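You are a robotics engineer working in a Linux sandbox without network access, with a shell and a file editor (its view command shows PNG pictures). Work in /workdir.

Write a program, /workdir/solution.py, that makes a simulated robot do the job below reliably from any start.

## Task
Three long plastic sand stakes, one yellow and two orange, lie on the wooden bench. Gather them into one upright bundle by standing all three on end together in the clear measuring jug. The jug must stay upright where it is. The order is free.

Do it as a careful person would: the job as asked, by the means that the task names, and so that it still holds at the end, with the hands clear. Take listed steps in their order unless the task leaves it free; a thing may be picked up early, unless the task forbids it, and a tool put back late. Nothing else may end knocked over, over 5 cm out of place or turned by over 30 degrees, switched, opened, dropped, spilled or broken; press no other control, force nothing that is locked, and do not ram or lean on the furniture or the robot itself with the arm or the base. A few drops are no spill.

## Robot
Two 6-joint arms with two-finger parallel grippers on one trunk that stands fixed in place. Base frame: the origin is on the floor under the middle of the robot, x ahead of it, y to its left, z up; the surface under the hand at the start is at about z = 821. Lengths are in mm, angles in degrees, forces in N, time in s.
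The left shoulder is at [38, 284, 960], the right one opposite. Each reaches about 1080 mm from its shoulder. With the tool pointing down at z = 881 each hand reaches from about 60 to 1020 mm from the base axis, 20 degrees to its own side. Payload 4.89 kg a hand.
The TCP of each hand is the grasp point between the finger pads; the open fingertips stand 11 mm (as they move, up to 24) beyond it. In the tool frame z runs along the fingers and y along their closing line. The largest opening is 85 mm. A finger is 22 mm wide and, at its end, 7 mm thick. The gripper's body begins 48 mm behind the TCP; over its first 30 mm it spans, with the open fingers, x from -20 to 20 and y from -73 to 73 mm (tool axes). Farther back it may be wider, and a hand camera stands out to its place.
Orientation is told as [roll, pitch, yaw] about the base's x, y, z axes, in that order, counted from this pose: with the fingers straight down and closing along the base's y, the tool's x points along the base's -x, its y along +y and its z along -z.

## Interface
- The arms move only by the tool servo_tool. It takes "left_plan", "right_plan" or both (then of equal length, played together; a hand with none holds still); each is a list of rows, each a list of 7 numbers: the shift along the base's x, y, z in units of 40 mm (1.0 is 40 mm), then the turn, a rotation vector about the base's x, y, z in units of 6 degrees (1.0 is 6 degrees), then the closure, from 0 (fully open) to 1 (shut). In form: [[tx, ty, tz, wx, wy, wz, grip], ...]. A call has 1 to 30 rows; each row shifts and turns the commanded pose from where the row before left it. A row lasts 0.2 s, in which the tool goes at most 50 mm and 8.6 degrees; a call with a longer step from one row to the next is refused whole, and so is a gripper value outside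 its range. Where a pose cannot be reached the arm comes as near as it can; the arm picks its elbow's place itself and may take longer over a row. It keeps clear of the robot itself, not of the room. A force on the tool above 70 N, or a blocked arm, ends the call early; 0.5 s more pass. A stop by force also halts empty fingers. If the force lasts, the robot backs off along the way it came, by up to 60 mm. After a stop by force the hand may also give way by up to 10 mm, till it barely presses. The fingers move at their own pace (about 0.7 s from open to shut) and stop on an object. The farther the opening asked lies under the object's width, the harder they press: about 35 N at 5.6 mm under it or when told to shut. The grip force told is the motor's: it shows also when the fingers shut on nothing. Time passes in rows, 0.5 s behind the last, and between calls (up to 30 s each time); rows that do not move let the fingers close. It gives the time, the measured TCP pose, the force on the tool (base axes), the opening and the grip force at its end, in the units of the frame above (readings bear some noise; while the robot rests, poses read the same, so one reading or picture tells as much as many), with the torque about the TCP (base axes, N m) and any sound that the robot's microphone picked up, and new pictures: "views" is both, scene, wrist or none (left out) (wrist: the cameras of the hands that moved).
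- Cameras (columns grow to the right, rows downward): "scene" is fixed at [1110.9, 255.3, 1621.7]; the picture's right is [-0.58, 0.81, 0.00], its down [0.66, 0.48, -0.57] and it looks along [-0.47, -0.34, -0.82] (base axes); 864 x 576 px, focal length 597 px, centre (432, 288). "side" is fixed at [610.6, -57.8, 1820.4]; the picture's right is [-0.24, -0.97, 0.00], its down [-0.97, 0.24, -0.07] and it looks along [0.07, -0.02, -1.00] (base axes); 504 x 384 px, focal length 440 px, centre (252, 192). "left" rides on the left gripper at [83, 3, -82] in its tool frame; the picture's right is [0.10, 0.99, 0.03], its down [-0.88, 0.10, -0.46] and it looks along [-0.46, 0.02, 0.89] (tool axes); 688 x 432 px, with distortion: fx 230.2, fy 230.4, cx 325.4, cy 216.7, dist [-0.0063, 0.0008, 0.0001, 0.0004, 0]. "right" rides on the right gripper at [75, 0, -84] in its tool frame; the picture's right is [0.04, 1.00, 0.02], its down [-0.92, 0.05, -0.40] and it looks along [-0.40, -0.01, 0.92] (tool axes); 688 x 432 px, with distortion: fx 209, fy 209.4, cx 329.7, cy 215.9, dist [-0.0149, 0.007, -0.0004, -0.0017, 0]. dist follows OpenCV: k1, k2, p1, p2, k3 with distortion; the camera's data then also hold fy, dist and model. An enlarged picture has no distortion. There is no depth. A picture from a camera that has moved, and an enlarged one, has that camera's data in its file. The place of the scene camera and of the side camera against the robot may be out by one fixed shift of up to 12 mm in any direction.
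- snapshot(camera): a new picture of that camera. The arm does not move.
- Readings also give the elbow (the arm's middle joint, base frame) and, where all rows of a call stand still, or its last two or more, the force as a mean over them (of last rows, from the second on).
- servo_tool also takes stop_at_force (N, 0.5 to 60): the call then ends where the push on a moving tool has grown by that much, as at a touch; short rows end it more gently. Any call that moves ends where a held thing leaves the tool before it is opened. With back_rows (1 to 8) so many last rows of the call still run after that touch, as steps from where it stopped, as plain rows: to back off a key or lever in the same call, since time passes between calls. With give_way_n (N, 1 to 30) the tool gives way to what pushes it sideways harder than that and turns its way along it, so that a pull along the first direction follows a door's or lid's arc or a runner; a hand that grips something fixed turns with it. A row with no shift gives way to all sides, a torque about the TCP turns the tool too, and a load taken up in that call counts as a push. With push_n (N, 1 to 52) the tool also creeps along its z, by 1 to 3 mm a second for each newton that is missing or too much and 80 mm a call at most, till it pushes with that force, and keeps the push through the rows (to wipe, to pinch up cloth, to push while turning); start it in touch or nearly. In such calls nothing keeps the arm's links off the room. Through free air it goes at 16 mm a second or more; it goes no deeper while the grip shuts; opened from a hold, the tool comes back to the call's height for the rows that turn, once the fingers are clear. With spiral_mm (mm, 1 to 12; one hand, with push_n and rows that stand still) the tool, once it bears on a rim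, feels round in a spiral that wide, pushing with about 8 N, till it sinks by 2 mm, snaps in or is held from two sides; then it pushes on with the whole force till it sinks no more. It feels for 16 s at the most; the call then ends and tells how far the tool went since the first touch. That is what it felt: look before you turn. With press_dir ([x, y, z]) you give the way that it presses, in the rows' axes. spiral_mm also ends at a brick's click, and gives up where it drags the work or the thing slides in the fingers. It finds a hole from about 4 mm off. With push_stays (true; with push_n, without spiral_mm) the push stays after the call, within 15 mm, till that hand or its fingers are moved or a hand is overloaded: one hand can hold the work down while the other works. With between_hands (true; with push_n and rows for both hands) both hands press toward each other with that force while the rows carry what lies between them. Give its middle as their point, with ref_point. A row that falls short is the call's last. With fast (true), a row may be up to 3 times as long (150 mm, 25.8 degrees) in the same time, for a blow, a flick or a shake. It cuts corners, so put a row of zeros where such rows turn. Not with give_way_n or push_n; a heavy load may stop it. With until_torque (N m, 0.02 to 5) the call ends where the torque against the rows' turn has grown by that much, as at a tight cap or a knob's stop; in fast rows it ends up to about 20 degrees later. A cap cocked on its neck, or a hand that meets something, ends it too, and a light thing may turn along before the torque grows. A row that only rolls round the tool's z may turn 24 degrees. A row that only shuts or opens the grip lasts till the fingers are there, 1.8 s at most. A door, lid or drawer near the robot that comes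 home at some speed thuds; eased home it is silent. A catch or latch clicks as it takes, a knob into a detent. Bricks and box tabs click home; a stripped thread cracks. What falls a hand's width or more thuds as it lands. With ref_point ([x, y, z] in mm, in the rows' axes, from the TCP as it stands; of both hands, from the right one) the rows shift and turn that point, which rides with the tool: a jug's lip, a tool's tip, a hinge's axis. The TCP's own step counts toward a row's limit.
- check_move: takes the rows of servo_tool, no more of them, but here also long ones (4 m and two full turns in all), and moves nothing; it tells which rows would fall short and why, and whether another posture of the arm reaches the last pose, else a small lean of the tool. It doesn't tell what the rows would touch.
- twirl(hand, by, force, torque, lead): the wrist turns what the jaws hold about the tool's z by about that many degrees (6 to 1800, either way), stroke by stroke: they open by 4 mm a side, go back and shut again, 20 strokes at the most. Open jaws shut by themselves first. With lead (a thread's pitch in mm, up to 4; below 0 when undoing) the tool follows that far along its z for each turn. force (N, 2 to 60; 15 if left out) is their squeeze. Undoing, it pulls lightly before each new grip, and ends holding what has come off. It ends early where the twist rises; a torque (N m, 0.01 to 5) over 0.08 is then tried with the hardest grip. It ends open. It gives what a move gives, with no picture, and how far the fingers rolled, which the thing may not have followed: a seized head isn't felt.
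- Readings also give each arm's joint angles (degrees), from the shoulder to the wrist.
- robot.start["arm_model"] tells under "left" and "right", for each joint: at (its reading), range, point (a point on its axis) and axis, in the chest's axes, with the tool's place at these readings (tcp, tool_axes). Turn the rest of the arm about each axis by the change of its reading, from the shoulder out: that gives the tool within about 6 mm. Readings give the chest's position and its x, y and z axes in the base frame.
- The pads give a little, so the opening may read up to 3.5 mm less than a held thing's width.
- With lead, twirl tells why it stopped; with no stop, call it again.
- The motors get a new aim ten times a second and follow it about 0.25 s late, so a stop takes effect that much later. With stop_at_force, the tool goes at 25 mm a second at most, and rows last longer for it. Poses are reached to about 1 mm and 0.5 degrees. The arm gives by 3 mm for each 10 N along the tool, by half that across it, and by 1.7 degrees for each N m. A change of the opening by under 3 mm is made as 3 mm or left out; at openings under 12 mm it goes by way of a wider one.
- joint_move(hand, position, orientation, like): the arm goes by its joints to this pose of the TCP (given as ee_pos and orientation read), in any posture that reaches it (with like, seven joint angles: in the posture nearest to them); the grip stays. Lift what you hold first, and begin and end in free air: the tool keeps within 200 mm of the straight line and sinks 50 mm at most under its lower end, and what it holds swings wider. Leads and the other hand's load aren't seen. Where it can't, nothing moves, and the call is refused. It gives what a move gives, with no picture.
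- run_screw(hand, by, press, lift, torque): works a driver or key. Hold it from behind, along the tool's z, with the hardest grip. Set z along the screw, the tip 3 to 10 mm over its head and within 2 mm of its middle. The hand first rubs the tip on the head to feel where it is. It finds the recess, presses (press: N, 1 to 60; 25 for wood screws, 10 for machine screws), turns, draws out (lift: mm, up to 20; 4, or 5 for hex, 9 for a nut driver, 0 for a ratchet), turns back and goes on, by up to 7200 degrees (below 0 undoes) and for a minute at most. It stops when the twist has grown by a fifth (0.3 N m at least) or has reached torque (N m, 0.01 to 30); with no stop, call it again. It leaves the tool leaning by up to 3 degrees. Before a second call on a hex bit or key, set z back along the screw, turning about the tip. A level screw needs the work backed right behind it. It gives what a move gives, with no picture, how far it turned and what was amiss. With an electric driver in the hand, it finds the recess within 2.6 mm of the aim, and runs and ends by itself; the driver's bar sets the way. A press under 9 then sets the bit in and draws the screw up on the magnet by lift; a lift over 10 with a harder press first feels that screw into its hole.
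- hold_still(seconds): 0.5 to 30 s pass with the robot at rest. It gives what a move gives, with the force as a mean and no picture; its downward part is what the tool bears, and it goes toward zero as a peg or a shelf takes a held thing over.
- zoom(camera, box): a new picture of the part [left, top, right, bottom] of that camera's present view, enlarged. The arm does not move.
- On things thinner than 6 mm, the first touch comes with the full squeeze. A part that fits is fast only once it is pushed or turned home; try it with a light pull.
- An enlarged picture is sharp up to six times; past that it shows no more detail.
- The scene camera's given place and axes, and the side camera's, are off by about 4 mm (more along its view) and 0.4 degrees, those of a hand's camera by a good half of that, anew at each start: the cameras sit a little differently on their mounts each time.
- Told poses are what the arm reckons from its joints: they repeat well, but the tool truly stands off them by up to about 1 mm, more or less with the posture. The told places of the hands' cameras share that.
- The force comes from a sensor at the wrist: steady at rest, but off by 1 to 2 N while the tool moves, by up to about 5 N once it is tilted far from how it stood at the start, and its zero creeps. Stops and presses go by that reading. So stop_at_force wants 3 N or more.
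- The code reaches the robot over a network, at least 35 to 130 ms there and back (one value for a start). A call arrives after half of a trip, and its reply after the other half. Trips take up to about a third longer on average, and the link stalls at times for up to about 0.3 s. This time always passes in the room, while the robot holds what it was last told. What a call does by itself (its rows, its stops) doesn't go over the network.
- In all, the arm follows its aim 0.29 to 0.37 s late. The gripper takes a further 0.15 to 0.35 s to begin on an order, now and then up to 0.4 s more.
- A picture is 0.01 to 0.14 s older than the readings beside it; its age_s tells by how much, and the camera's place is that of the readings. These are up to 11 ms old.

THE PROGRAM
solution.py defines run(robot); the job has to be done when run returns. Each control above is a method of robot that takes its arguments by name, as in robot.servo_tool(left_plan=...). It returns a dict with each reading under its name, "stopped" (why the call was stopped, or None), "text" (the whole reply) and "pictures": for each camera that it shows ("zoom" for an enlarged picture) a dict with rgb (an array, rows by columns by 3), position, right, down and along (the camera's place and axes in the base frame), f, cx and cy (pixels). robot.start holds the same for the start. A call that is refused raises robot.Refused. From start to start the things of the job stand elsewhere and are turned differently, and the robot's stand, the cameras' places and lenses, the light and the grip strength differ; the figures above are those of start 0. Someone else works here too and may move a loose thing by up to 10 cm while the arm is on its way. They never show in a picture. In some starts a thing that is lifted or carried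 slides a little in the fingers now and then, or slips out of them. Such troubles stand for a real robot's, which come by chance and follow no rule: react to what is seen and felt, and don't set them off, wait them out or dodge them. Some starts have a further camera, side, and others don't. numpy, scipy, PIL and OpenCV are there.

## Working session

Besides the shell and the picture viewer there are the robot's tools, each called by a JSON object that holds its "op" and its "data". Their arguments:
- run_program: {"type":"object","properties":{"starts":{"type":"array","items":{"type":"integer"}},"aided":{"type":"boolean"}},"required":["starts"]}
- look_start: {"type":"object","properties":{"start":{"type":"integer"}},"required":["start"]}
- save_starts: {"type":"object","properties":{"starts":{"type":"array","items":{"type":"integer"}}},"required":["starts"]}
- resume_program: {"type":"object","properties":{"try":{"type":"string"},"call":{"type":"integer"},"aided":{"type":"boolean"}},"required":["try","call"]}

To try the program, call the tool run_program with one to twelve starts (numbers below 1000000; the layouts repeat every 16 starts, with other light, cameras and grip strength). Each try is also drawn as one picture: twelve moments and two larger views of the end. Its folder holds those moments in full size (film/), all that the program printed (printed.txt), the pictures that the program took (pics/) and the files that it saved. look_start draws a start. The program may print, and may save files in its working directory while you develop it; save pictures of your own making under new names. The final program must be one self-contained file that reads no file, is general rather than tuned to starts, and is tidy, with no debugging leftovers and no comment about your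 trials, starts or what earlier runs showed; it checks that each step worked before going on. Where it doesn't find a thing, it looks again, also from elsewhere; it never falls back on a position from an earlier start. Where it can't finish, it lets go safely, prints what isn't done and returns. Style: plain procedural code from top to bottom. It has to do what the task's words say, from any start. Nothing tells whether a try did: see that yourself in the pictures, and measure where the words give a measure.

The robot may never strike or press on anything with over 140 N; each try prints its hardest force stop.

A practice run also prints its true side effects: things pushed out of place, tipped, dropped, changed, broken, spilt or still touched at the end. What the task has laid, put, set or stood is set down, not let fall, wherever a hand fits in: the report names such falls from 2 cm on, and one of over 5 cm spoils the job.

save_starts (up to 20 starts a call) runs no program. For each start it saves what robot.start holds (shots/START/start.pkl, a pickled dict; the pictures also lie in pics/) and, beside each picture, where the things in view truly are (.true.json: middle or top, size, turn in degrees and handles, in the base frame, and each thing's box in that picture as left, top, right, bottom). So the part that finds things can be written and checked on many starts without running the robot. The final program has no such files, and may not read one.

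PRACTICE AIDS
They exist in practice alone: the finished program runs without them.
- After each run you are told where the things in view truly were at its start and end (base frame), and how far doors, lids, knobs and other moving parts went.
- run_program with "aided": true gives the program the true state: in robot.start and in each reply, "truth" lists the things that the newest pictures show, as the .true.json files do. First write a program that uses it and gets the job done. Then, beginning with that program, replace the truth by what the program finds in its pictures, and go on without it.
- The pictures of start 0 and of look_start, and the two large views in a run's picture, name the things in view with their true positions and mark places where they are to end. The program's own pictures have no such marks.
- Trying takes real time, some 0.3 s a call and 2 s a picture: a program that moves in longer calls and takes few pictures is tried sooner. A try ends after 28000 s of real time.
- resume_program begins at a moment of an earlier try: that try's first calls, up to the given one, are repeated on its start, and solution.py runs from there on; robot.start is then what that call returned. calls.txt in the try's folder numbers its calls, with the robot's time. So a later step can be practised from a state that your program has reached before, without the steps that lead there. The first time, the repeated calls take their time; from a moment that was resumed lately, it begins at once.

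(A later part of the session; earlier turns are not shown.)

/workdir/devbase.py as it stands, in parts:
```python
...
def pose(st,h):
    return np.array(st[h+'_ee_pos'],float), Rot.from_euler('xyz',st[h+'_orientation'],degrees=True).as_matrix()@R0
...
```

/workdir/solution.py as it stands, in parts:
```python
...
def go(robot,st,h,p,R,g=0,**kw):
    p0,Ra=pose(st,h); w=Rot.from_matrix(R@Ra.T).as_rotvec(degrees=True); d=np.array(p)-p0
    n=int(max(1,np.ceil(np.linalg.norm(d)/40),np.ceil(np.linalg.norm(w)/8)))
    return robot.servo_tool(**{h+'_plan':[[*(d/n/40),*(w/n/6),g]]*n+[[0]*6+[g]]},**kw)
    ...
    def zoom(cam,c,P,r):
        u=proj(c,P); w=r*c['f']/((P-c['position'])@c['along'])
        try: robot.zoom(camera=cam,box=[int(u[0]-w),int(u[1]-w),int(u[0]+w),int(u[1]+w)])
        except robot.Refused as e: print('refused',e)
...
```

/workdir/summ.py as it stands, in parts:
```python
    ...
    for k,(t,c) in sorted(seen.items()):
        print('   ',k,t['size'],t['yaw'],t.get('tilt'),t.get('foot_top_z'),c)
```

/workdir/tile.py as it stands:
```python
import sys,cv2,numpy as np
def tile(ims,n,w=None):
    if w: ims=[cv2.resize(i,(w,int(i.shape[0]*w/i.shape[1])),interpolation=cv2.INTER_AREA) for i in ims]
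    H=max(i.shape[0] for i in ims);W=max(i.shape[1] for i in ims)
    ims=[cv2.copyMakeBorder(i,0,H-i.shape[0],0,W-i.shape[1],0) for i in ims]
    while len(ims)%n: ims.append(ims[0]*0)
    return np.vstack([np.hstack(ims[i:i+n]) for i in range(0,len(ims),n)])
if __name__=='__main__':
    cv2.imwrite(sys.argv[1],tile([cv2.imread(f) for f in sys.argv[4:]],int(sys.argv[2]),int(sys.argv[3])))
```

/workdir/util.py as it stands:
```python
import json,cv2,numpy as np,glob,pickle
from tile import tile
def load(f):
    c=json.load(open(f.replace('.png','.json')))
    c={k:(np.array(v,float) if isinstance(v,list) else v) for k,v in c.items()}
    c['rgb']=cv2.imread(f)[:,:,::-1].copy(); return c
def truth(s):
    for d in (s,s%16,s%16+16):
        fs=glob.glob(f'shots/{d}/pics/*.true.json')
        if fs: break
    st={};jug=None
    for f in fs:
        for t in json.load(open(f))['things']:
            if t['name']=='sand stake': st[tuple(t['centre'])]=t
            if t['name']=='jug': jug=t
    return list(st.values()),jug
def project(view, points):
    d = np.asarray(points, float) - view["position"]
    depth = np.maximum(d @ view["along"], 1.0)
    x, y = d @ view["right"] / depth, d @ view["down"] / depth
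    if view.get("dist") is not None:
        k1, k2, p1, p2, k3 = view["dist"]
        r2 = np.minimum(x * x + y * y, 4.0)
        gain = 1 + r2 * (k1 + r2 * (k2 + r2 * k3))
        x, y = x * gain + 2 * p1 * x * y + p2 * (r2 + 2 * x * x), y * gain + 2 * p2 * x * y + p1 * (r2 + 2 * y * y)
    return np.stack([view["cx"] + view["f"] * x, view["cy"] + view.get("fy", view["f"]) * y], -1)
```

View /workdir/v/a.png

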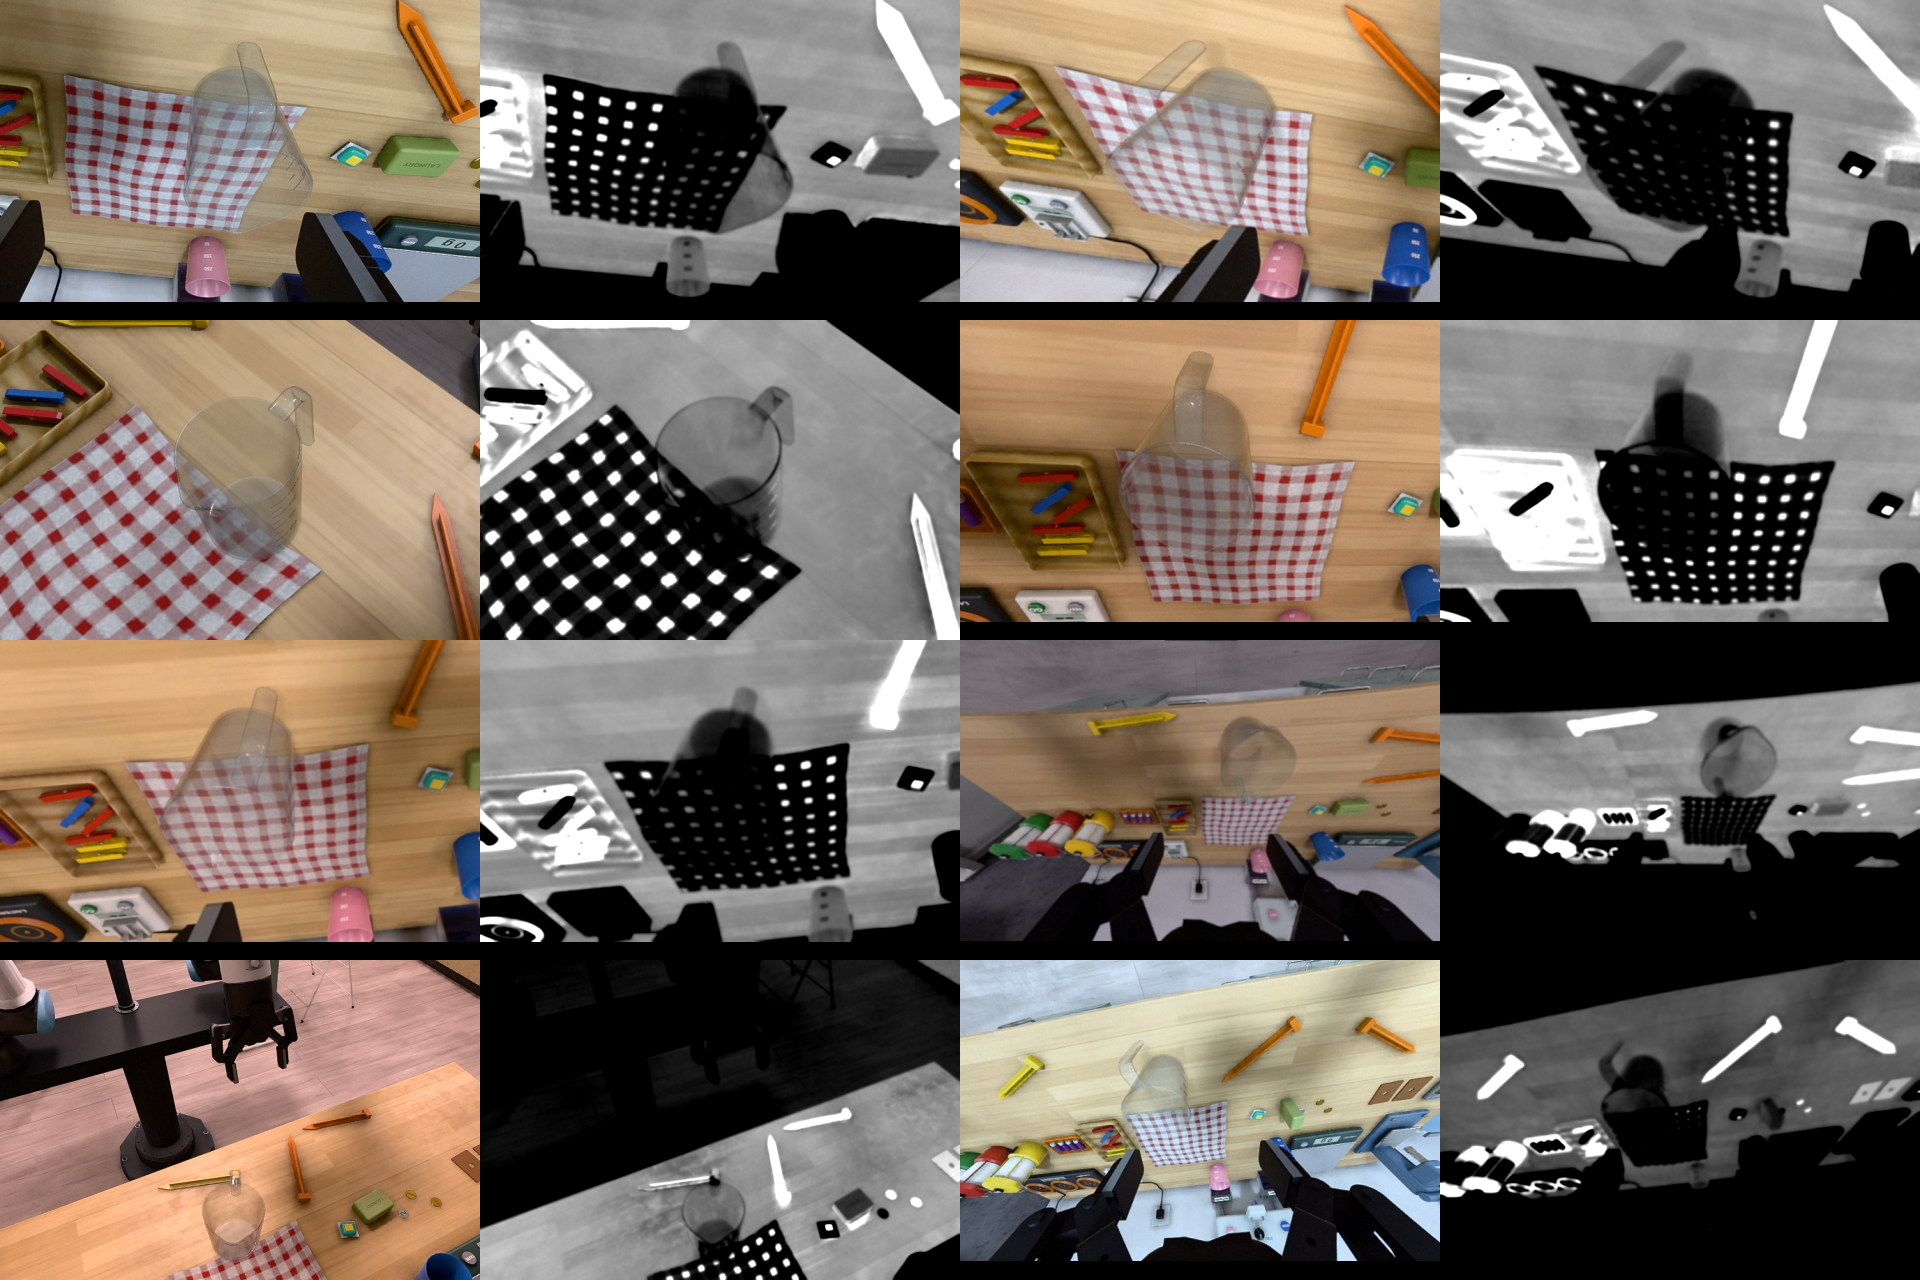

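```bash
cd /workdir; python3 - <<'E'
from util import *
import itertools
def box(x,y,z): return np.array(list(itertools.product(x,y,z)),float)
parts=[box((-7.5,7.5),(-14,14),(-8.5,8.5)),np.vstack([box((-7.5,-170),(-10,10),(-8.5,-4.5)),box((-192.5,),(0,),(-8.5,-4.5))]),box((-7.5,-162),(-2,2),(-4.5,5.5))]
ims=[];s=193/200
y=np.radians(-95);R=np.array([[np.cos(y),-np.sin(y),0],[np.sin(y),np.cos(y),0],[0,0,1]])
o=np.array([685,241,859.])+R[:,0]*92.5*s
for f in ('005','008'):
    c=load(f'runs/002_start1/pics/{f}_zoom.png'); im=c['rgb'][:,:,::-1].copy()
    for p in parts: cv2.polylines(im,[cv2.convexHull(project(c,o+p@R.T*s).round().astype('i'))],True,(255,0,0),1)
    ims.append(im[100:300])
J=np.array([742,-150,851.]);a=np.linspace(0,6.283,60);h=np.array([np.cos(np.radians(136)),np.sin(np.radians(136)),0])
for f in ('013','018'):
    c=load(f'runs/002_start1/pics/{f}_zoom.png'); im=c['rgb'][:,:,::-1].copy()
    for r,z in ((48,0),(60,145)):
        for u in project(c,J+s*np.c_[r*np.cos(a),r*np.sin(a),a*0+z]): cv2.circle(im,tuple(u.round().astype(int)),1,(255,0,0),-1)
    for r,z in ((70,135),(90,135),(102,120),(102,80),(102,30),(-67,145)): cv2.circle(im,tuple(project(c,J+s*(r*h+[0,0,z])).round().astype(int)),2,(0,0,255),-1)
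    ims.append(im[40:380])
cv2.imwrite('v/a.png',np.vstack([np.hstack(ims[:2]),np.hstack(ims[2:])]))
E
```

```text
(no output)
```

View /workdir/v/a.png

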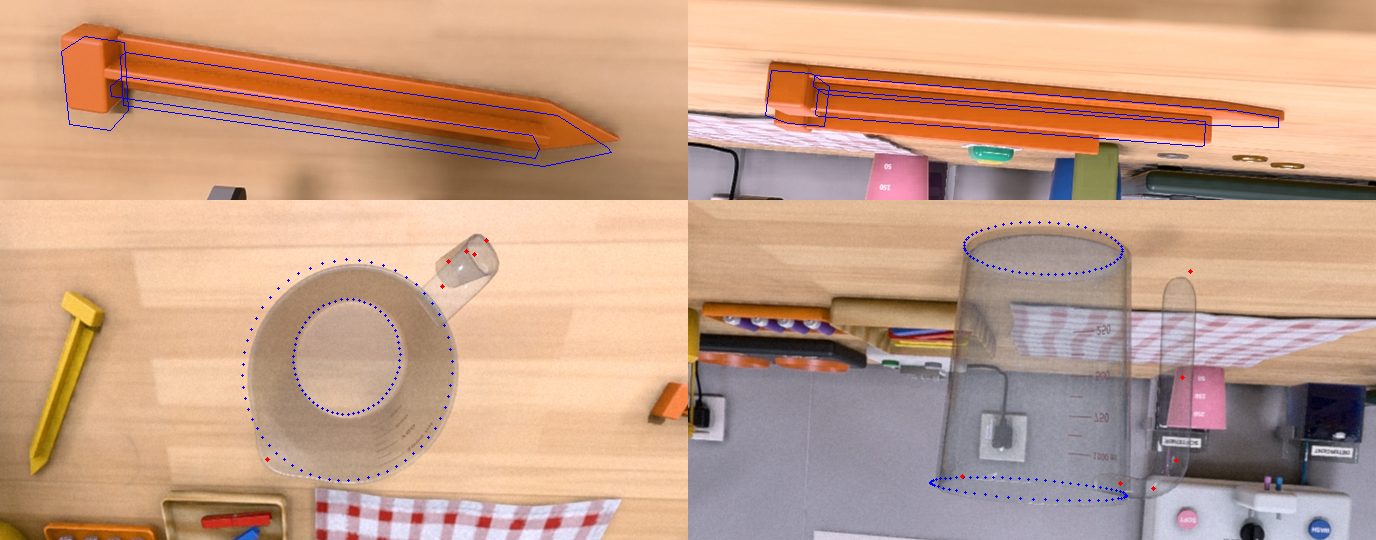

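```bash
cd /workdir; mkdir -p parts; cat > parts/1_see.py <<'E'
"""Stand the three sand stakes on their points, side by side, in the clear measuring jug."""
import itertools

import cv2
import numpy as np
from scipy import ndimage, optimize
from scipy.spatial.transform import Rotation

HANDS = ("left", "right")
COLOURS = ("yellow", "orange", "orange")
UP = np.array([0.0, 0.0, 1.0])


# ---------------------------------------------------------------- geometry
# A pose is a pair: a point and a matrix whose columns are the axes.

def lattice(xs, ys, zs):
    return np.array(list(itertools.product(xs, ys, zs)), float)


def unit(v):
    return v / np.maximum(np.linalg.norm(v, axis=-1, keepdims=True), 1e-9)


def heading(degrees):
    a = np.radians(degrees)
    return np.stack([np.cos(a), np.sin(a), 0 * a], -1)


def bearing(v):
    return np.degrees(np.arctan2(v[..., 1], v[..., 0]))


def turn(axis, degrees):
    return Rotation.from_rotvec(np.multiply(axis, degrees), degrees=True).as_matrix()


def placed(pose, points):
    return pose[0] + points @ pose[1].T


def compose(a, b):
    return placed(a, b[0]), a[1] @ b[1]


def inverse(pose):
    return -pose[0] @ pose[1], pose[1].T


def ramp(x, low, high):
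    return np.clip((x - low) / (high - low), 0, 1)


def plane_grid(xs, ys, z):
    return np.stack(np.broadcast_arrays(xs[:, None], ys[None, :], z), -1).astype(float)


def climb(score, first, steps):
    """The nearest maximum of score, and its value."""
    first, steps = np.asarray(first, float), np.asarray(steps, float)
    x = np.zeros(len(first))
    for size in (1.0, -0.5):
        simplex = np.vstack([x, x + size * np.eye(len(x))])
        found = optimize.minimize(lambda d: -score(first + d * steps), x, method="Nelder-Mead",
                                  options={"initial_simplex": simplex, "xatol": 0.05, "fatol": 1, "maxfev": 250})
        x = found.x
    return first + x * steps, -found.fun


# The shapes at nominal size; their real size is measured. A stake's origin is the middle of
# its head, with x away from its point and z on the side of its rib.
STAKE_PARTS = (lattice((-7.5, 7.5), (-14, 14), (-8.5, 8.5)),
               np.vstack([lattice((-7.5, -168), (-10, 10), (-8.5, -4.5)), lattice([-192.5], [0], (-8.5, -4.5))]),
               lattice((-7.5, -162), (-2, 2), (-4.5, 5.5)))
STAKE_POINT = np.array([-192.5, 0.0, -6.5])
STAKE_MIDDLE = np.array([-92.5, 0.0, 0.0])
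JUG_HEIGHT, JUG_FOOT, JUG_RIM, JUG_WALL, JUG_FLOOR, JUG_HANDLE = 145.0, 50.5, 59.5, 3.0, 4.5, 97.0


# ---------------------------------------------------------------- pictures

MAP_STEP = 2.5
MAP_X, MAP_Y = np.arange(520, 1140, MAP_STEP), np.arange(-800, 800, MAP_STEP)


def project(view, points):
    d = np.asarray(points, float) - view["position"]
    depth = np.maximum(d @ view["along"], 5.0)
    x, y = d @ view["right"] / depth, d @ view["down"] / depth
    if view.get("dist") is not None:
        k1, k2, p1, p2, k3 = view["dist"]
        r2 = np.minimum(x * x + y * y, 3.0)
        gain = 1 + r2 * (k1 + r2 * (k2 + r2 * k3)) + 2 * np.clip(p1 * y + p2 * x, -0.02, 0.02)
        x, y = x * gain + p2 * r2, y * gain + p1 * r2
    return np.stack([view["cx"] + view["f"] * x, view["cy"] + view.get("fy", view["f"]) * y], -1)


def sample(image, pixels):
    """The image at these pixels; zero outside it."""
    spots = pixels.reshape(-1, pixels.shape[-2], 2).astype(np.float32)
    return cv2.remap(image, spots, None, cv2.INTER_LINEAR).reshape(pixels.shape[:-1] + image.shape[2:])


def pixels_per_mm(view, point):
    return view["f"] / max((point - view["position"]) @ view["along"], 50.0)


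def analyse(picture, camera, wood_points):
    """The picture with maps of what each pixel shows, judged against the colour of the bench."""
    view = dict(picture, camera=camera)
    smooth = cv2.GaussianBlur(np.asarray(picture["rgb"], np.float32), (0, 0), 0.8)
    logs = np.log(smooth + 12)
    hue = logs[..., :2] - logs[..., 1:]
    lit = ramp(smooth.max(-1), 45, 75)
    pixels = project(view, wood_points)
    tones = sample(hue, pixels)[sample(lit, pixels) > 0.99]
    tones = tones[(tones[:, 0] > -0.05) & (tones[:, 1] > 0.05) & (tones[:, 1] < 0.65)]
    wood = np.median(tones, axis=0) if len(tones) >= 20 else np.float32([0.18, 0.28])
    red, gold = hue[..., 0] - wood[0], hue[..., 1] - wood[1]
    view["lit"] = lit
    view["hue"] = np.dstack([np.clip(red, -0.3, 0.4), np.clip(gold, -0.4, 0.6)])
    view["orange"] = lit * ramp(red, 0.12, 0.28) * ramp(gold - np.maximum(red - 0.35, 0), -0.15, 0.05)
    view["yellow"] = lit * ramp(gold - 1.5 * np.maximum(red, 0), 0.16, 0.42) * ramp(abs(red - 0.02), 0.2, 0.13)
    view["wood"] = lit * ramp(abs(red), 0.14, 0.09) * ramp(abs(gold - red - 0.02), 0.17, 0.11)
    view["warmth"] = red + gold + 0.35 * logs[..., 0]
    return view


def agreement(views, others, grid):
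    """How alike the colours are that two sets of views see at the same points."""
    looks = {}
    for view in views + others:
        if id(view) not in looks:
            pixels = project(view, grid)
            looks[id(view)] = sample(view["hue"], pixels), sample(view["lit"], pixels)[..., None]
    alike = total = 1e-6
    for a, b in itertools.product(views, others):
        if a is not b:
            (hue_a, lit_a), (hue_b, lit_b) = looks[id(a)], looks[id(b)]
            alike += np.sum(lit_a * lit_b * hue_a * hue_b)
            total += np.sum(lit_a * lit_b * (hue_a ** 2 + hue_b ** 2)) / 2
    return alike / total


def find_bench_height(views, low, high):
    """The height of the plane in which the hand cameras' pictures coincide."""
    xs, ys = np.arange(600, 1000, 4.0), np.arange(-550, 600, 4.0)

    def best(heights):
        return max(heights, key=lambda z: agreement(views, views, plane_grid(xs, ys, z + 6)))
    return best(best(np.arange(low, high, 8.0)) + np.arange(-7.0, 8.0))


def find_camera_shift(view, hand_views, bench):
    """The shift of a fixed camera that brings its picture into line with the hand cameras'."""
    grid = plane_grid(np.arange(600, 1000, 4.0), np.arange(-550, 600, 4.0), bench + 6)

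    def score(shift):
        return agreement([dict(view, position=view["position"] + shift)], hand_views, grid) - 2e-5 * shift @ shift
    return climb(score, max(lattice((-12, 0, 12), (-12, 0, 12), [0]), key=score), (5, 5, 5))[0]


def top_view(views, key, grid):
    """One of the views' maps laid onto a plane, near views counting most."""
    total = weights = 0.0
    for view in views:
        pixels, offset = project(view, grid), view["position"] - grid
        weight = offset[..., 2] / np.sum(offset ** 2, -1) * view["f"]
        total = total + weight * sample(view[key], pixels)
        weights = weights + weight * sample(view["lit"], pixels)
    return (total / (weights + 0.02)).astype(np.float32)


# ---------------------------------------------------------------- finding the stakes

def stake_cover(view, colour, pose, size):
    """Of the stake's outline in a view: the area in its colour, the area in sight and the whole."""
    outlines = [project(view, placed(pose, part * size)) for part in STAKE_PARTS]
    corners = np.vstack(outlines)
    low = np.maximum(np.floor(corners.min(0)).astype(int), 0)
    high = np.minimum(np.ceil(corners.max(0)).astype(int) + 1, view["lit"].shape[::-1])
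    if np.any(high <= low):
        return np.zeros(3)
    fine = int(np.clip(300 / np.sqrt(np.prod(high - low)), 1, 6))
    mask = np.zeros((high - low)[::-1] * fine, np.uint8)
    for outline in outlines:
        polygon = np.round((((outline - low + 0.5) * fine) - 0.5) * 8).astype(np.int32)
        cv2.fillConvexPoly(mask, cv2.convexHull(polygon), 255, cv2.LINE_8, 3)
    mask = cv2.resize(mask, tuple(map(int, high - low)), interpolation=cv2.INTER_AREA) / np.float32(255)
    window = slice(low[1], high[1]), slice(low[0], high[0])
    return np.array([np.sum(mask * view[colour][window]), np.sum(mask * view["lit"][window]), mask.sum()])


def fit_stake(views, colour, model, first, steps, stiffness=0.0):
    """Vary model(values) -> (pose, size) till it fits the views; gives the values and each view's match."""
    areas = np.array([stake_cover(view, colour, *model(first))[2] for view in views]) + 200

    def covers(values):
        return np.array([stake_cover(view, colour, *model(values)) for view in views]).T

    def score(values):
        coloured, in_sight, _ = covers(values)
        return np.mean((2 * coloured - in_sight) / areas) - np.sum(stiffness * ((values - first) / steps) ** 2)
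    values = climb(score, first, steps)[0]
    coloured, in_sight, whole = covers(values)
    return values, np.where(in_sight > 0.25 * whole + 20, coloured / (in_sight + 1), np.nan)


def lying_pose(x, y, yaw, floor, size):
    axes = turn(UP, yaw)
    return np.array([x, y, floor + 8.5 * size]) - axes @ STAKE_MIDDLE * size, axes


def bar_candidates(image, grid, size, count):
    """Where the top view shows a bar of a stake's length with nothing of its colour around: (x, y, yaw)."""
    reach = int(125 * size / MAP_STEP)
    offsets = plane_grid(*[np.arange(-reach, reach + 1) * MAP_STEP / size] * 2, 0)
    yaws, scores = np.arange(0, 180, 4), []
    for yaw in yaws:
        along, across = abs(offsets @ heading(yaw)), abs(offsets @ heading(yaw + 90))
        bar = (along < 96) & (across < 8)
        around = (along < 120) & (across < 30) & ((along > 108) | (across > 17))
        scores.append(cv2.filter2D(image, -1, bar / bar.sum() - around / around.sum(), borderType=cv2.BORDER_CONSTANT))
    best, which = np.max(scores, 0), np.argmax(scores, 0)
    found = []
    while len(found) < count and best.max() > 0.3:
        at = np.unravel_index(best.argmax(), best.shape)
        yaw, away = yaws[which[at]], grid - grid[at]
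        found.append((*grid[at][:2], yaw))
        parallel = abs((yaws[which] - yaw + 90) % 180 - 90) < 20
        best[parallel & (abs(away @ heading(yaw)) < 170 * size) & (abs(away @ heading(yaw + 90)) < 20)] = 0
    return found


def find_lying(views, world, colour, count, near=None):
    """The stakes of one colour that lie on the bench, the surest first."""
    bench, size = world["bench"], world["size"]
    xs, ys = (MAP_X, MAP_Y) if near is None else (c + np.arange(-260, 260, MAP_STEP) for c in near[:2])
    grid = plane_grid(xs, ys, bench + 6)
    stakes = []
    for x, y, yaw in bar_candidates(top_view(views, colour, grid), grid, size, count + 2):
        def model(v):
            return lying_pose(*v[:3], v[4], v[3]), v[3]
        fits = [fit_stake(views, colour, model, np.array([x, y, yaw + flip, size, bench]), (4, 4, 3, 0.03, 3),
                          np.array([0, 0, 0, 0.001, 0.004])) for flip in (0, 180)]
        areas = [np.array([stake_cover(view, colour, *model(values)) for view in views]) for values, _ in fits]
        gains = [np.sum((2 * a[:, 0] - a[:, 1]) / (areas[0][:, 2] + 200)) for a in areas]
        values, matches = fits[int(np.argmax(gains))]
        match = np.nanmedian(matches) if np.isfinite(matches).any() else 0.0
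        middle = np.array([*values[:2], bench])
        known = any(np.linalg.norm(middle - s["middle"]) < 40 and abs(heading(values[2]) @ s["pose"][1][:, 0]) > 0.97
                    and abs((middle - s["middle"]) @ s["pose"][1][:, 1]) < 12 for s in stakes)
        if match > 0.6 and abs(values[3] / size - 1) < 0.16 and not known:
            stakes.append({"colour": colour, "pose": model(values)[0], "size": values[3], "middle": middle,
                           "match": match, "margin": abs(gains[0] - gains[1])})
    return stakes[:count]


# ---------------------------------------------------------------- finding the jug

def jug_cues(view, point):
    """Clear plastic dulls what lies behind it, most of all along its edges. Gives, per pixel, the slope
    (2 values) and curvature (3 values) of the picture's warmth, each relative to the contrast nearby."""
    blur = float(np.clip(1.3 * pixels_per_mm(view, point), 1.0, 3.0))
    warmth = cv2.GaussianBlur(view["warmth"], (0, 0), blur)
    dv, du = np.gradient(warmth * blur)
    (duv, duu), dvv = np.gradient(du * blur), np.gradient(dv * blur, axis=0)
    slope = 0.008 + np.sqrt(cv2.GaussianBlur(du ** 2 + dv ** 2, (0, 0), 2 * blur))
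    return np.dstack([du, dv]) / slope[..., None], np.dstack([duu, 2 * duv, dvv]) / slope[..., None]


def jug_evidence(view, cues, feet, size):
    """How plainly a view shows the jug's foot, sides and rim, for each of these places."""
    feet = feet.reshape(-1, 1, 3)
    ring = heading(np.arange(0, 360, 360 / (24 if len(feet) > 1 else 96)))
    sight = view["position"] - feet
    taper = (JUG_RIM - JUG_FOOT) / JUG_HEIGHT
    grazing = (JUG_FOOT * size + taper * sight[..., 2]) / np.linalg.norm(sight[..., :2], axis=-1).clip(1)
    rungs = np.linspace(0.05, 0.95, len(ring) // 3)[:, None]

    def edge(points, tangent, outward):
        pixels = project(view, points)
        along = project(view, points + tangent) - pixels
        normal = unit(along[..., ::-1] * (1, -1))
        normal *= np.sign(np.sum(normal * (project(view, points + outward) - pixels), -1, keepdims=True))
        u, v = normal[..., 0], normal[..., 1]
        slope, bend = sample(cues[0], pixels), sample(cues[1], pixels)
        return slope[..., 0] * u + slope[..., 1] * v, bend[..., 0] * u * u + bend[..., 1] * u * v + bend[..., 2] * v * v
    score = edge(feet + (ring * (JUG_FOOT - 1) + 3 * UP) * size, np.cross(UP, ring), ring)[0].mean(-1)
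    score += 2 * edge(feet + (ring * (JUG_RIM - 1.5) + (JUG_HEIGHT - 1) * UP) * size, np.cross(UP, ring), ring)[1].mean(-1)
    for side in (-1, 1):
        out = heading(bearing(sight) + side * np.degrees(np.arccos(np.clip(grazing, -1, 1))))
        wall = out * (JUG_RIM - JUG_FOOT) + JUG_HEIGHT * UP
        score += 0.5 * (grazing[:, 0] < 0.8) * edge(feet + (out * JUG_FOOT + rungs * wall) * size, unit(wall), out)[0].mean(-1)
    return score / 3


def find_jug(views, bench, size, near=None):
    """The jug's foot and size, with the strength of the evidence."""
    middle = np.array([830.0, 0.0, bench]) if near is None else near
    xs, ys = (np.arange(-span, span, 4.0) for span in ((250, 520) if near is None else (130, 130)))
    grid = plane_grid(middle[0] + xs, middle[1] + ys, bench)
    cues = [jug_cues(view, middle + 70 * UP) for view in views]
    votes = sum(ndimage.maximum_filter(jug_evidence(view, cue, grid, size).reshape(grid.shape[:2]), 3)
                for view, cue in zip(views, cues))

    def score(v):
        seen = [jug_evidence(view, cue, np.array([v[0], v[1], bench]), v[2])[0] for view, cue in zip(views, cues)]
        return np.mean(seen) - 5 * (v[2] - size) ** 2
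    first = grid[np.unravel_index(votes.argmax(), votes.shape)]
    first = max(lattice(first[0] + np.arange(-4, 5, 4), first[1] + np.arange(-4, 5, 4), [size]), key=score)
    values, strength = climb(score, first, (3, 3, 0.02))
    rival = votes[np.linalg.norm(grid[..., :2] - values[:2], axis=-1) > 30].max()
    return {"foot": np.array([*values[:2], bench]), "size": values[2], "strength": strength,
            "lead": votes.max() / max(rival, 1e-3)}


def find_handle(views, jug):
    """The direction in which the jug's handle stands out."""
    angles = np.arange(0, 360, 3.0)
    path = np.array([(JUG_HANDLE, z) for z in range(45, 130, 8)] + [(r, 135) for r in range(68, 95, 5)]) * jug["size"]
    points = jug["foot"] + heading(angles)[:, None] * path[:, :1] + path[:, 1:] * UP
    dullness = 0.0
    for view in views:
        aside = unit(np.cross(points - view["position"], np.where(path[:, 1:] < path[-1, 1], UP, heading(angles)[:, None])))
        warmth = cv2.GaussianBlur(view["warmth"], (0, 0), 2.5 * pixels_per_mm(view, jug["foot"]))
        spots = [project(view, points + aside * offset) for offset in (0, -18, 18)]
        on, left, right = (sample(warmth, pixels) for pixels in spots)
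        plain = sample(view["wood"], spots[1]) * sample(view["wood"], spots[2])
        dullness = dullness + np.mean(plain * (np.clip(np.minimum(left, right) - on, 0, 0.08) - 0.025), -1)
    return angles[ndimage.gaussian_filter1d(dullness, 1, mode="wrap").argmax()]
E
cat > t_see.py <<'E'
import sys,time,re
exec(open('parts/1_see.py').read())
from util import load,truth,glob
for d in sys.argv[1:]:
    s=int(re.search(r'start(\d+)',d).group(1)); st,jug=truth(s); z=st[0]['foot_top_z'][0]; S=st[0]['size'][0]/200
    fs=[f for f in sorted(glob.glob(d+'/pics/00[0-3]*.png')) if 'left' in f or 'right' in f]
    pics=[load(f) for f in fs]; t0=time.time()
    zs=np.mean([p['position'][2] for p in pics[:2]])-83
    strip=lambda z:lattice(np.arange(700,880,12),np.arange(-500,500,12),[z])
    views=[analyse(p,'hand',strip(zs-260)) for p in pics]
    b=find_bench_height(views,zs-400,zs-150)
    views=[analyse(p,'hand',strip(b)) for p in pics]
    sc=analyse(load(d+'/pics/000_scene.png'),'scene',strip(b)); sh=find_camera_shift(sc,views,b); sc['position']=sc['position']+sh
    t1=time.time(); w={'bench':b,'size':1.0}
    found=find_lying(views+[sc],w,'yellow',2)+find_lying(views+[sc],w,'orange',3)
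    t2=time.time(); o=''
    for f in found:
        t=min(st,key=lambda t:np.linalg.norm(f['middle']-t['centre']))
        o+=' | %s %.0f° %.3f m%.2f g%.2f'%((f['middle']-t['centre'])[:2].round(),(bearing(f['pose'][1][:,0])-t['yaw']+180)%360-180,f['size']/S,f['match'],f['margin'])
    size=np.median([f['size'] for f in found])
    print(s,'dz',b-z,'shift',sh.round(),o)
    j=find_jug(views+[sc],b,size); h=find_handle(views+[sc],j)
    rep=lambda j:'%s %.3f s%.2f l%.2f'%((j['foot']-jug['top'])[:2].round(),j['size']/S,j['strength'],j['lead'])
    zv=[]
    for f in sorted(glob.glob(d+'/pics/*zoom.png')):
        p=load(f)
        if p['position'][2]>1420 and p['rgb'].shape[1]>800: p['position']+=sh
        zv.append(analyse(p,'z',strip(b)))
    print('    jug',rep(j),'handle',(h-jug['yaw']+180)%360-180,'|',' | '.join(rep(find_jug([v],b,size,j['foot'])) for v in zv),'t %.0f %.0f %.0f'%(t1-t0,t2-t1,time.time()-t2))
E
python3 t_see.py runs/005_start*
```

```text
0 dz -0.15000000000009095 shift [-0. -3. -7.]  | [ 4. -1.] -0° 1.027 m0.95 g0.64 | [ 293. -382.] -42° 1.033 m0.95 g0.01 | [-2. -0.] 1° 0.981 m0.95 g0.73 | [2. 1.] 1° 0.980 m0.94 g0.94
    jug [-2.  0.] 0.991 s0.32 l1.49 handle 2.0 | [5. 1.] 1.010 s0.51 l1.32 | [ 4. -0.] 0.972 s0.43 l1.11 | [-4.  1.] 1.015 s0.74 l1.19 t 2 4 3
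1 dz 5.300000000000182 shift [-8.  6.  1.]  | [-1.  5.] -1° 0.985 m0.87 g0.36 | [238. 145.] -49° 0.902 m0.64 g0.10 | [-8. -0.] 0° 0.966 m0.83 g0.49 | [-9. -0.] 0° 0.958 m0.85 g0.50
    jug [-6.  2.] 0.972 s0.27 l1.93 handle -1.0 | [-0.  3.] 1.000 s1.00 l1.13 | [-7.  4.] 0.974 s0.64 l1.68 t 2 4 3
2 dz -0.049999999999954525 shift [ 2. -6. -2.]  | [-0. -2.] 1° 1.005 m0.96 g0.69 | [ 368. -271.] -135° 1.065 m0.80 g0.52 | [-1.  0.] 1° 0.984 m0.90 g0.75 | [-2. -2.] 1° 0.971 m0.91 g0.68
    jug [ 1. -1.] 1.005 s0.42 l2.14 handle -1.0 | [ 1. -0.] 1.007 s0.66 l1.35 | [-0.  0.] 1.011 s0.76 l2.09 | [ 1. -2.] 1.016 s0.74 l1.90 t 1 5 4
3 dz -0.849999999999909 shift [ 2.  1. -9.]  | [-1.  3.] 0° 0.994 m0.94 g0.58 | [-8.  3.] 0° 0.991 m0.93 g0.42 | [-5.  5.] 0° 0.976 m0.88 g0.57
    jug [-3.  0.] 0.989 s0.34 l1.95 handle -1.0 | [0. 2.] 1.019 s0.70 l1.54 | [-5.  3.] 1.011 s0.71 l2.00 | [-4.  2.] 1.018 s0.87 l1.75 t 2 4 3
4 dz -3.25 shift [-10.  -9.  -6.]  | [-1. -0.] -0° 1.032 m0.95 g0.87 | [338. -42.] -164° 0.900 m0.61 g0.07 | [-1. -0.] 0° 0.981 m0.93 g0.76 | [-0. -2.] -0° 0.975 m0.86 g0.52 | [ 464. -320.] -179° 1.176 m0.85 g0.11
    jug [ 0. -0.] 0.967 s0.31 l1.71 handle -1.0 | [-1. -7.] 0.974 s0.41 l1.27 | [ 3. -3.] 1.001 s0.55 l1.81 t 2 4 3
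5 dz -1.150000000000091 shift [ -5.  -2. -11.]  | [-3.  3.] -1° 0.997 m0.82 g0.64 | [ 261. -239.] 62° 0.972 m0.74 g0.80 | [ 1. -2.] 0° 0.969 m0.93 g0.83 | [1. 0.] 0° 0.961 m0.91 g0.63 | [187. 405.] -117° 0.964 m0.65 g0.40
    jug [-1.  1.] 0.980 s0.26 l1.69 handle 0.0 | [-2.  2.] 1.010 s0.80 l2.08 t 2 5 3
6 dz -0.40000000000009095 shift [ -5.  -2. -10.]  | [ 1. -1.] -1° 0.991 m0.92 g0.71 | [ 319. -523.] 78° 1.095 m0.65 g0.28 | [ 1. -2.] -0° 0.961 m0.92 g0.59 | [2. 2.] -1° 0.958 m0.86 g0.61
    jug [-4.  0.] 1.008 s0.33 l1.69 handle 1.0 | [-4.  1.] 0.963 s0.48 l1.39 | [-1.  4.] 0.948 s0.45 l1.20 t 2 4 3
7 dz 0.2999999999999545 shift [-13.   1.  -5.]  | [-2. -0.] 0° 0.982 m0.95 g0.75 | [376.  28.] 47° 0.890 m0.71 g0.01 | [-4. -2.] 0° 0.976 m0.95 g0.75 | [-6. -4.] 0° 0.975 m0.95 g0.64 | [ 273. -133.] 24° 0.816 m0.75 g0.13
    jug [-3. -2.] 1.004 s0.26 l1.43 handle -1.0 | [ 2. -6.] 0.981 s0.30 l1.17 | [-5. -3.] 0.961 s0.54 l1.60 t 2 4 3
```

```bash
cd /workdir; python3 - <<'E'
s=open('parts/1_see.py').read()
a=s.index('def stake_cover'); b=s.index('def lying_pose')
s=s[:a]+'''def stake_mask(view, pose, size, margin=0.0):
    """The window of the picture that holds a stake, and how much of each pixel in it the stake covers."""
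    parts = [part * size + margin * np.sign(part - part.mean(0)) for part in STAKE_PARTS]
    outlines = [project(view, placed(pose, part)) for part in parts]
    corners, limit = np.vstack(outlines), view["lit"].shape[::-1]
    low = np.clip(np.floor(corners.min(0)), 0, limit).astype(int)
    high = np.clip(np.ceil(corners.max(0)) + 1, 0, limit).astype(int)
    window = slice(low[1], high[1]), slice(low[0], high[0])
    if np.any(high <= low):
        return window, np.zeros((high - low)[::-1], np.float32)
    fine = int(np.clip(300 / np.sqrt(np.prod(high - low)), 1, 6))
    mask = np.zeros((high - low)[::-1] * fine, np.uint8)
    for outline in outlines:
        polygon = np.round((((outline - low + 0.5) * fine) - 0.5) * 8).astype(np.int32)
        cv2.fillConvexPoly(mask, cv2.convexHull(polygon), 255, cv2.LINE_8, 3)
    return window, cv2.resize(mask, tuple(map(int, high - low)), interpolation=cv2.INTER_AREA) / np.float32(255)


def stake_cover(views, colour, pose, size, margin=0.0):
    """Of a stake's outline in each view: the area that has its colour, the area in sight, and the whole."""
    covers = []
    for view in views:
        window, mask = stake_mask(view, pose, size, margin)
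        covers.append((np.sum(mask * view[colour][window]), np.sum(mask * view["lit"][window]), mask.sum()))
    return np.array(covers, float).T


def fit_stake(views, colour, model, guesses, steps, stiffness):
    """Vary model(values) -> (pose, size) from each guess till it fits the views. Gives the best values
    and their match: 1 for an outline full of the stake's colour with none of that colour around it."""
    areas = stake_cover(views, colour, *model(guesses[0]))[2] + 200

    def score(values, guess):
        coloured, in_sight, _ = stake_cover(views, colour, *model(values))
        return np.mean((2 * coloured - in_sight) / areas) - np.dot(stiffness, ((values - guess) / steps) ** 2)
    values = max((climb(lambda v: score(v, guess), guess, steps) for guess in guesses), key=lambda fit: fit[1])[0]
    body, near, far = (stake_cover(views, colour, *model(values), margin) for margin in (0, 5, 14))
    matches = body[0] / (body[1] + 1) - (far[0] - near[0]) / (abs(far[1] - near[1]) + 1)
    visible = body[1] > 0.25 * body[2] + 20
    return values, float(np.median(matches[visible])) if visible.any() else 0.0


'''+s[b:]
a=s.index('def find_lying'); b=s.index('# ---------------------------------------------------------------- finding the jug')
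s=s[:a]+'''def fit_lying(views, colour, places, bench, size, sure_of_size):
    """The stake that lies at about one of these places (x, y, yaw)."""
    def model(v):
        return lying_pose(*v[:3], v[4], v[3]), v[3]
    stiffness = (0, 0, 0, 0.03 if sure_of_size else 0.001, 0.004)
    guesses = [np.array([*place, size, bench]) for place in places]
    values, match = fit_stake(views, colour, model, guesses, (4, 4, 3, 0.03, 3), stiffness)
    return {"colour": colour, "pose": model(values)[0], "size": values[3], "place": values[:3], "match": match}


def same_place(a, b):
    offset = (a["place"] - b["place"]) * (1, 1, 0) @ b["pose"][1]
    return abs(offset[0]) < 100 and abs(offset[1]) < 12 and abs(a["pose"][1][:, 0] @ b["pose"][1][:, 0]) > 0.97


def find_lying(views, colour, count, bench, size, sure_of_size):
    """Up to count stakes of one colour that lie on the bench."""
    grid = plane_grid(MAP_X, MAP_Y, bench + 6)
    fits = [fit_lying(views, colour, [(x, y, yaw), (x, y, yaw + 180)], bench, size, sure_of_size)
            for x, y, yaw in bar_candidates(top_view(views, colour, grid), grid, size, count + 2)]
    stakes = []
    for fit in sorted(fits, key=lambda fit: -fit["match"]):
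        if fit["match"] > 0.55 and abs(fit["size"] / size - 1) < 0.17 and not any(same_place(fit, s) for s in stakes):
            stakes.append(fit)
    return stakes[:count]


def find_standing(views, jug, size):
    """The stakes that stand in the jug: lines from its floor through its mouth, coloured in all views."""
    feet = lattice(*[np.arange(-42, 43, 7)] * 2, [JUG_FLOOR])
    feet = jug["foot"] + feet[np.linalg.norm(feet[:, :2], axis=1) < JUG_FOOT - 4] * jug["size"]
    mouth = np.vstack([heading(np.arange(0, 360, 240 / r)) * r for r in (JUG_RIM - 9, JUG_RIM - 17, JUG_RIM - 28)])
    mouth = jug["foot"] + (mouth + JUG_HEIGHT * UP) * jug["size"]
    feet, mouth = np.repeat(feet, len(mouth), 0), np.tile(mouth, (len(feet), 1))
    axes = unit(mouth - feet)
    lines = feet[:, None] + axes[:, None] * np.linspace(25, 195, 14)[:, None] * size
    pixels = [project(view, lines) for view in views]
    stakes = []
    for colour, other in (("yellow", "orange"), ("orange", "yellow")):
        images = [np.maximum(ramp(view[colour], 0, 0.5), 0.4 * np.maximum(view[other], 1 - view["lit"])) for view in views]
        for _ in range(COLOURS.count(colour)):
            blurred = [cv2.GaussianBlur(image, (0, 0), 2.5 * pixels_per_mm(view, jug["foot"]))
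                       for view, image in zip(views, images)]
            support = np.mean([sample(image, at).mean(-1) for image, at in zip(blurred, pixels)], 0)
            best = support.argmax()
            if support[best] < 0.56:
                break
            side = unit(np.cross(UP, axes[best]) + 1e-6)
            pose = feet[best] - axes[best] * STAKE_POINT[0] * size, np.stack([axes[best], side, np.cross(axes[best], side)], -1)
            stakes.append({"colour": colour, "pose": pose, "size": size, "match": support[best]})
            for view, image in zip(views, images):
                window, mask = stake_mask(view, pose, size, 5)
                image[window] = np.minimum(image[window], 1 - 0.6 * mask)
    return stakes


'''+s[b:]
open('parts/1_see.py','w').write(s)
E
cat > parts/2_plan.py <<'E'


# ---------------------------------------------------------------- the arms

ARM_SIDE = {"left": 1, "right": -1}
ARM_BASE = {hand: np.array([60.0, 420.0 * side, 960.0]) for hand, side in ARM_SIDE.items()}
ARM_SPAN, ARM_OFFSET, WRIST_LINK, TOOL_LENGTH, TWIST_LIMIT = 809.0, 134.0, 100.0, 242.0, 172.0
FULL_GAP, PICK_GAP = 85.0, 54.0


def wrist(hand, point, pointing):
    """For a tool here: the wrist's centre, the axis of the elbow, and the direction of the wrist's link."""
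    centre = point - TOOL_LENGTH * pointing
    out = centre - ARM_BASE[hand]
    aside = np.degrees(np.arcsin(ARM_OFFSET / np.linalg.norm(out[..., :2], axis=-1).clip(ARM_OFFSET)))
    across = heading(bearing(out) + ARM_SIDE[hand] * aside + 90)
    return centre, across, unit(np.cross(pointing, across))


def twist_of(hand, pose):
    """The angle of the arm's last joint."""
    x, z = pose[1][..., 0], pose[1][..., 2]
    link = wrist(hand, pose[0], z)[2]
    return np.degrees(np.arctan2(np.sum(np.cross(x, link) * z, -1), -np.sum(link * x, -1)))


def twisted(hand, point, pointing, twist):
    """The tool's pose for this point, direction and angle of the last joint."""
    link = wrist(hand, point, pointing)[2]
    angle = np.radians(np.clip(twist, -TWIST_LIMIT, TWIST_LIMIT))[..., None]
    x = -link * np.cos(angle) - np.cross(pointing, link) * np.sin(angle)
    return point, np.stack([x, np.cross(pointing, x), pointing], -1)


def reachable(hand, pose, slack=0.0):
    pointing = pose[1][..., 2]
    centre, across, link = wrist(hand, pose[0], pointing)
    span = np.linalg.norm(centre - WRIST_LINK * link + ARM_SIDE[hand] * ARM_OFFSET * across - ARM_BASE[hand], axis=-1)
    return ((span > 220) & (span < ARM_SPAN + slack) & (abs(np.sum(pointing * across, -1)) < 0.93)
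            & (abs(twist_of(hand, pose)) < TWIST_LIMIT + 0.1))


def within_reach(hand, pose, pivot=np.zeros(3)):
    """The pose, tipped outward about a point of the tool's frame by as much as it takes to reach it."""
    anchor, twist = placed(pose, pivot), twist_of(hand, pose)
    axis = unit(np.cross(pose[0] - ARM_BASE[hand], UP))
    for tip in range(0, 46, 3):
        axes = turn(axis, tip) @ pose[1]
        tipped = twisted(hand, anchor - axes @ pivot, axes[:, 2], twist)
        if reachable(hand, tipped):
            break
    return tipped


def raised(hand, pose, by, pivot=np.zeros(3)):
    return within_reach(hand, (pose[0] + by * UP, pose[1]), pivot)


def between(hand, a, b, step=36.0):
    """The poses that lead from a to b: the point goes straight, and the last joint stays in its range."""
    twists = twist_of(hand, a), twist_of(hand, b)

    def poses(count):
        t = np.linspace(0, 1, count + 1)[:, None]
        return twisted(hand, a[0] + t * (b[0] - a[0]), unit(a[1][:, 2] + t * (b[1][:, 2] - a[1][:, 2])),
                       twists[0] + t[:, 0] * (twists[1] - twists[0]))
    trial = Rotation.from_matrix(poses(12)[1])
    angle = 12 * np.degrees((trial[1:] * trial[:-1].inv()).magnitude().max())
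    points, axes = poses(int(np.ceil(max(np.linalg.norm(b[0] - a[0]) / step, angle / 7.5, 1))))
    return points[1:], axes[1:]


def fingertip_drop(axes, gap):
    """How far the fingertips' lowest corner lies below the TCP; they swing forward as they close."""
    reach = 24 - 57 * (1 - np.sqrt(1 - (gap / 114 - 0.1) ** 2))
    return abs(axes[2]) @ (10.0, gap / 2 + 6, reach)


# ---------------------------------------------------------------- keeping clear

CLUTTER_HEIGHT = 165.0


def hand_balls(gap, held=None):
    """Balls (x, y, z, radius) in the tool's frame that enclose the hand and the stake it holds."""
    balls = [(x, gap / 2 + 7, z, 7) for x in (-5, 5) for z in (16, 6, -4, -14)]
    balls += [(0, gap / 2 + 17, -32, 14), (0, gap / 4 + 40, -54, 15), (0, gap / 8 + 51, -75, 14),
              (0, 14, -58, 21), (0, 20, -84, 22), (-44, 8, -95, 12), (-44, 8, -113, 12)]
    balls += [(x, -y, z, r) for x, y, z, r in balls]
    balls += [(81, 0, -101, 22), (0, 0, -125, 43), (0, 0, -160, 42), (0, 0, -200, 46), (0, 0, -TOOL_LENGTH, 62)]
    if held:
        spine = placed(held["pose"], np.linspace((0, 0, 0), STAKE_POINT, 14) * held["size"])
        balls += [(*point, r) for point, r in zip(spine, [14] + [10] * 11 + [6, 2])]
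    return np.array(balls, float)


def segment_distance(points, a, b):
    t = np.clip((points - a) @ (b - a) / ((b - a) @ (b - a) + 1e-9), 0, 1)
    return np.linalg.norm(points - a - t[..., None] * (b - a), axis=-1)


def obstacle_distance(world, points, ignore):
    """From each point to the nearest of the jug's wall, handle and spout and the other stakes."""
    jug = world["jug"]
    local = (points - jug["foot"]) / jug["size"]
    profile = np.stack([np.linalg.norm(local[..., :2], axis=-1), local[..., 2]], -1)
    out, top = heading(jug["handle"]), (JUG_HEIGHT - 10) * UP
    distance = jug["size"] * np.min([
        segment_distance(profile, np.array([JUG_FOOT - 1.5, 0]), np.array([JUG_RIM - 1.5, JUG_HEIGHT - 1.5])) - 1.5,
        segment_distance(local, out * (JUG_RIM + 10) + top, out * JUG_HANDLE + top) - 11,
        segment_distance(local, out * JUG_HANDLE + top, out * JUG_HANDLE + 40 * UP) - 11,
        np.linalg.norm(local + out * (JUG_RIM + 5) - top, axis=-1) - 10], axis=0)
    for stake in world["standing"] + world["lying"]:
        if stake is not ignore:
            head, shoulder = stake["pose"][0], placed(stake["pose"], 0.88 * STAKE_POINT * (1, 0, 0) * stake["size"])
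            distance = np.min([distance, segment_distance(points, head, shoulder) - 6,
                               np.linalg.norm(points - head, axis=-1) - 10], axis=0)
    return distance


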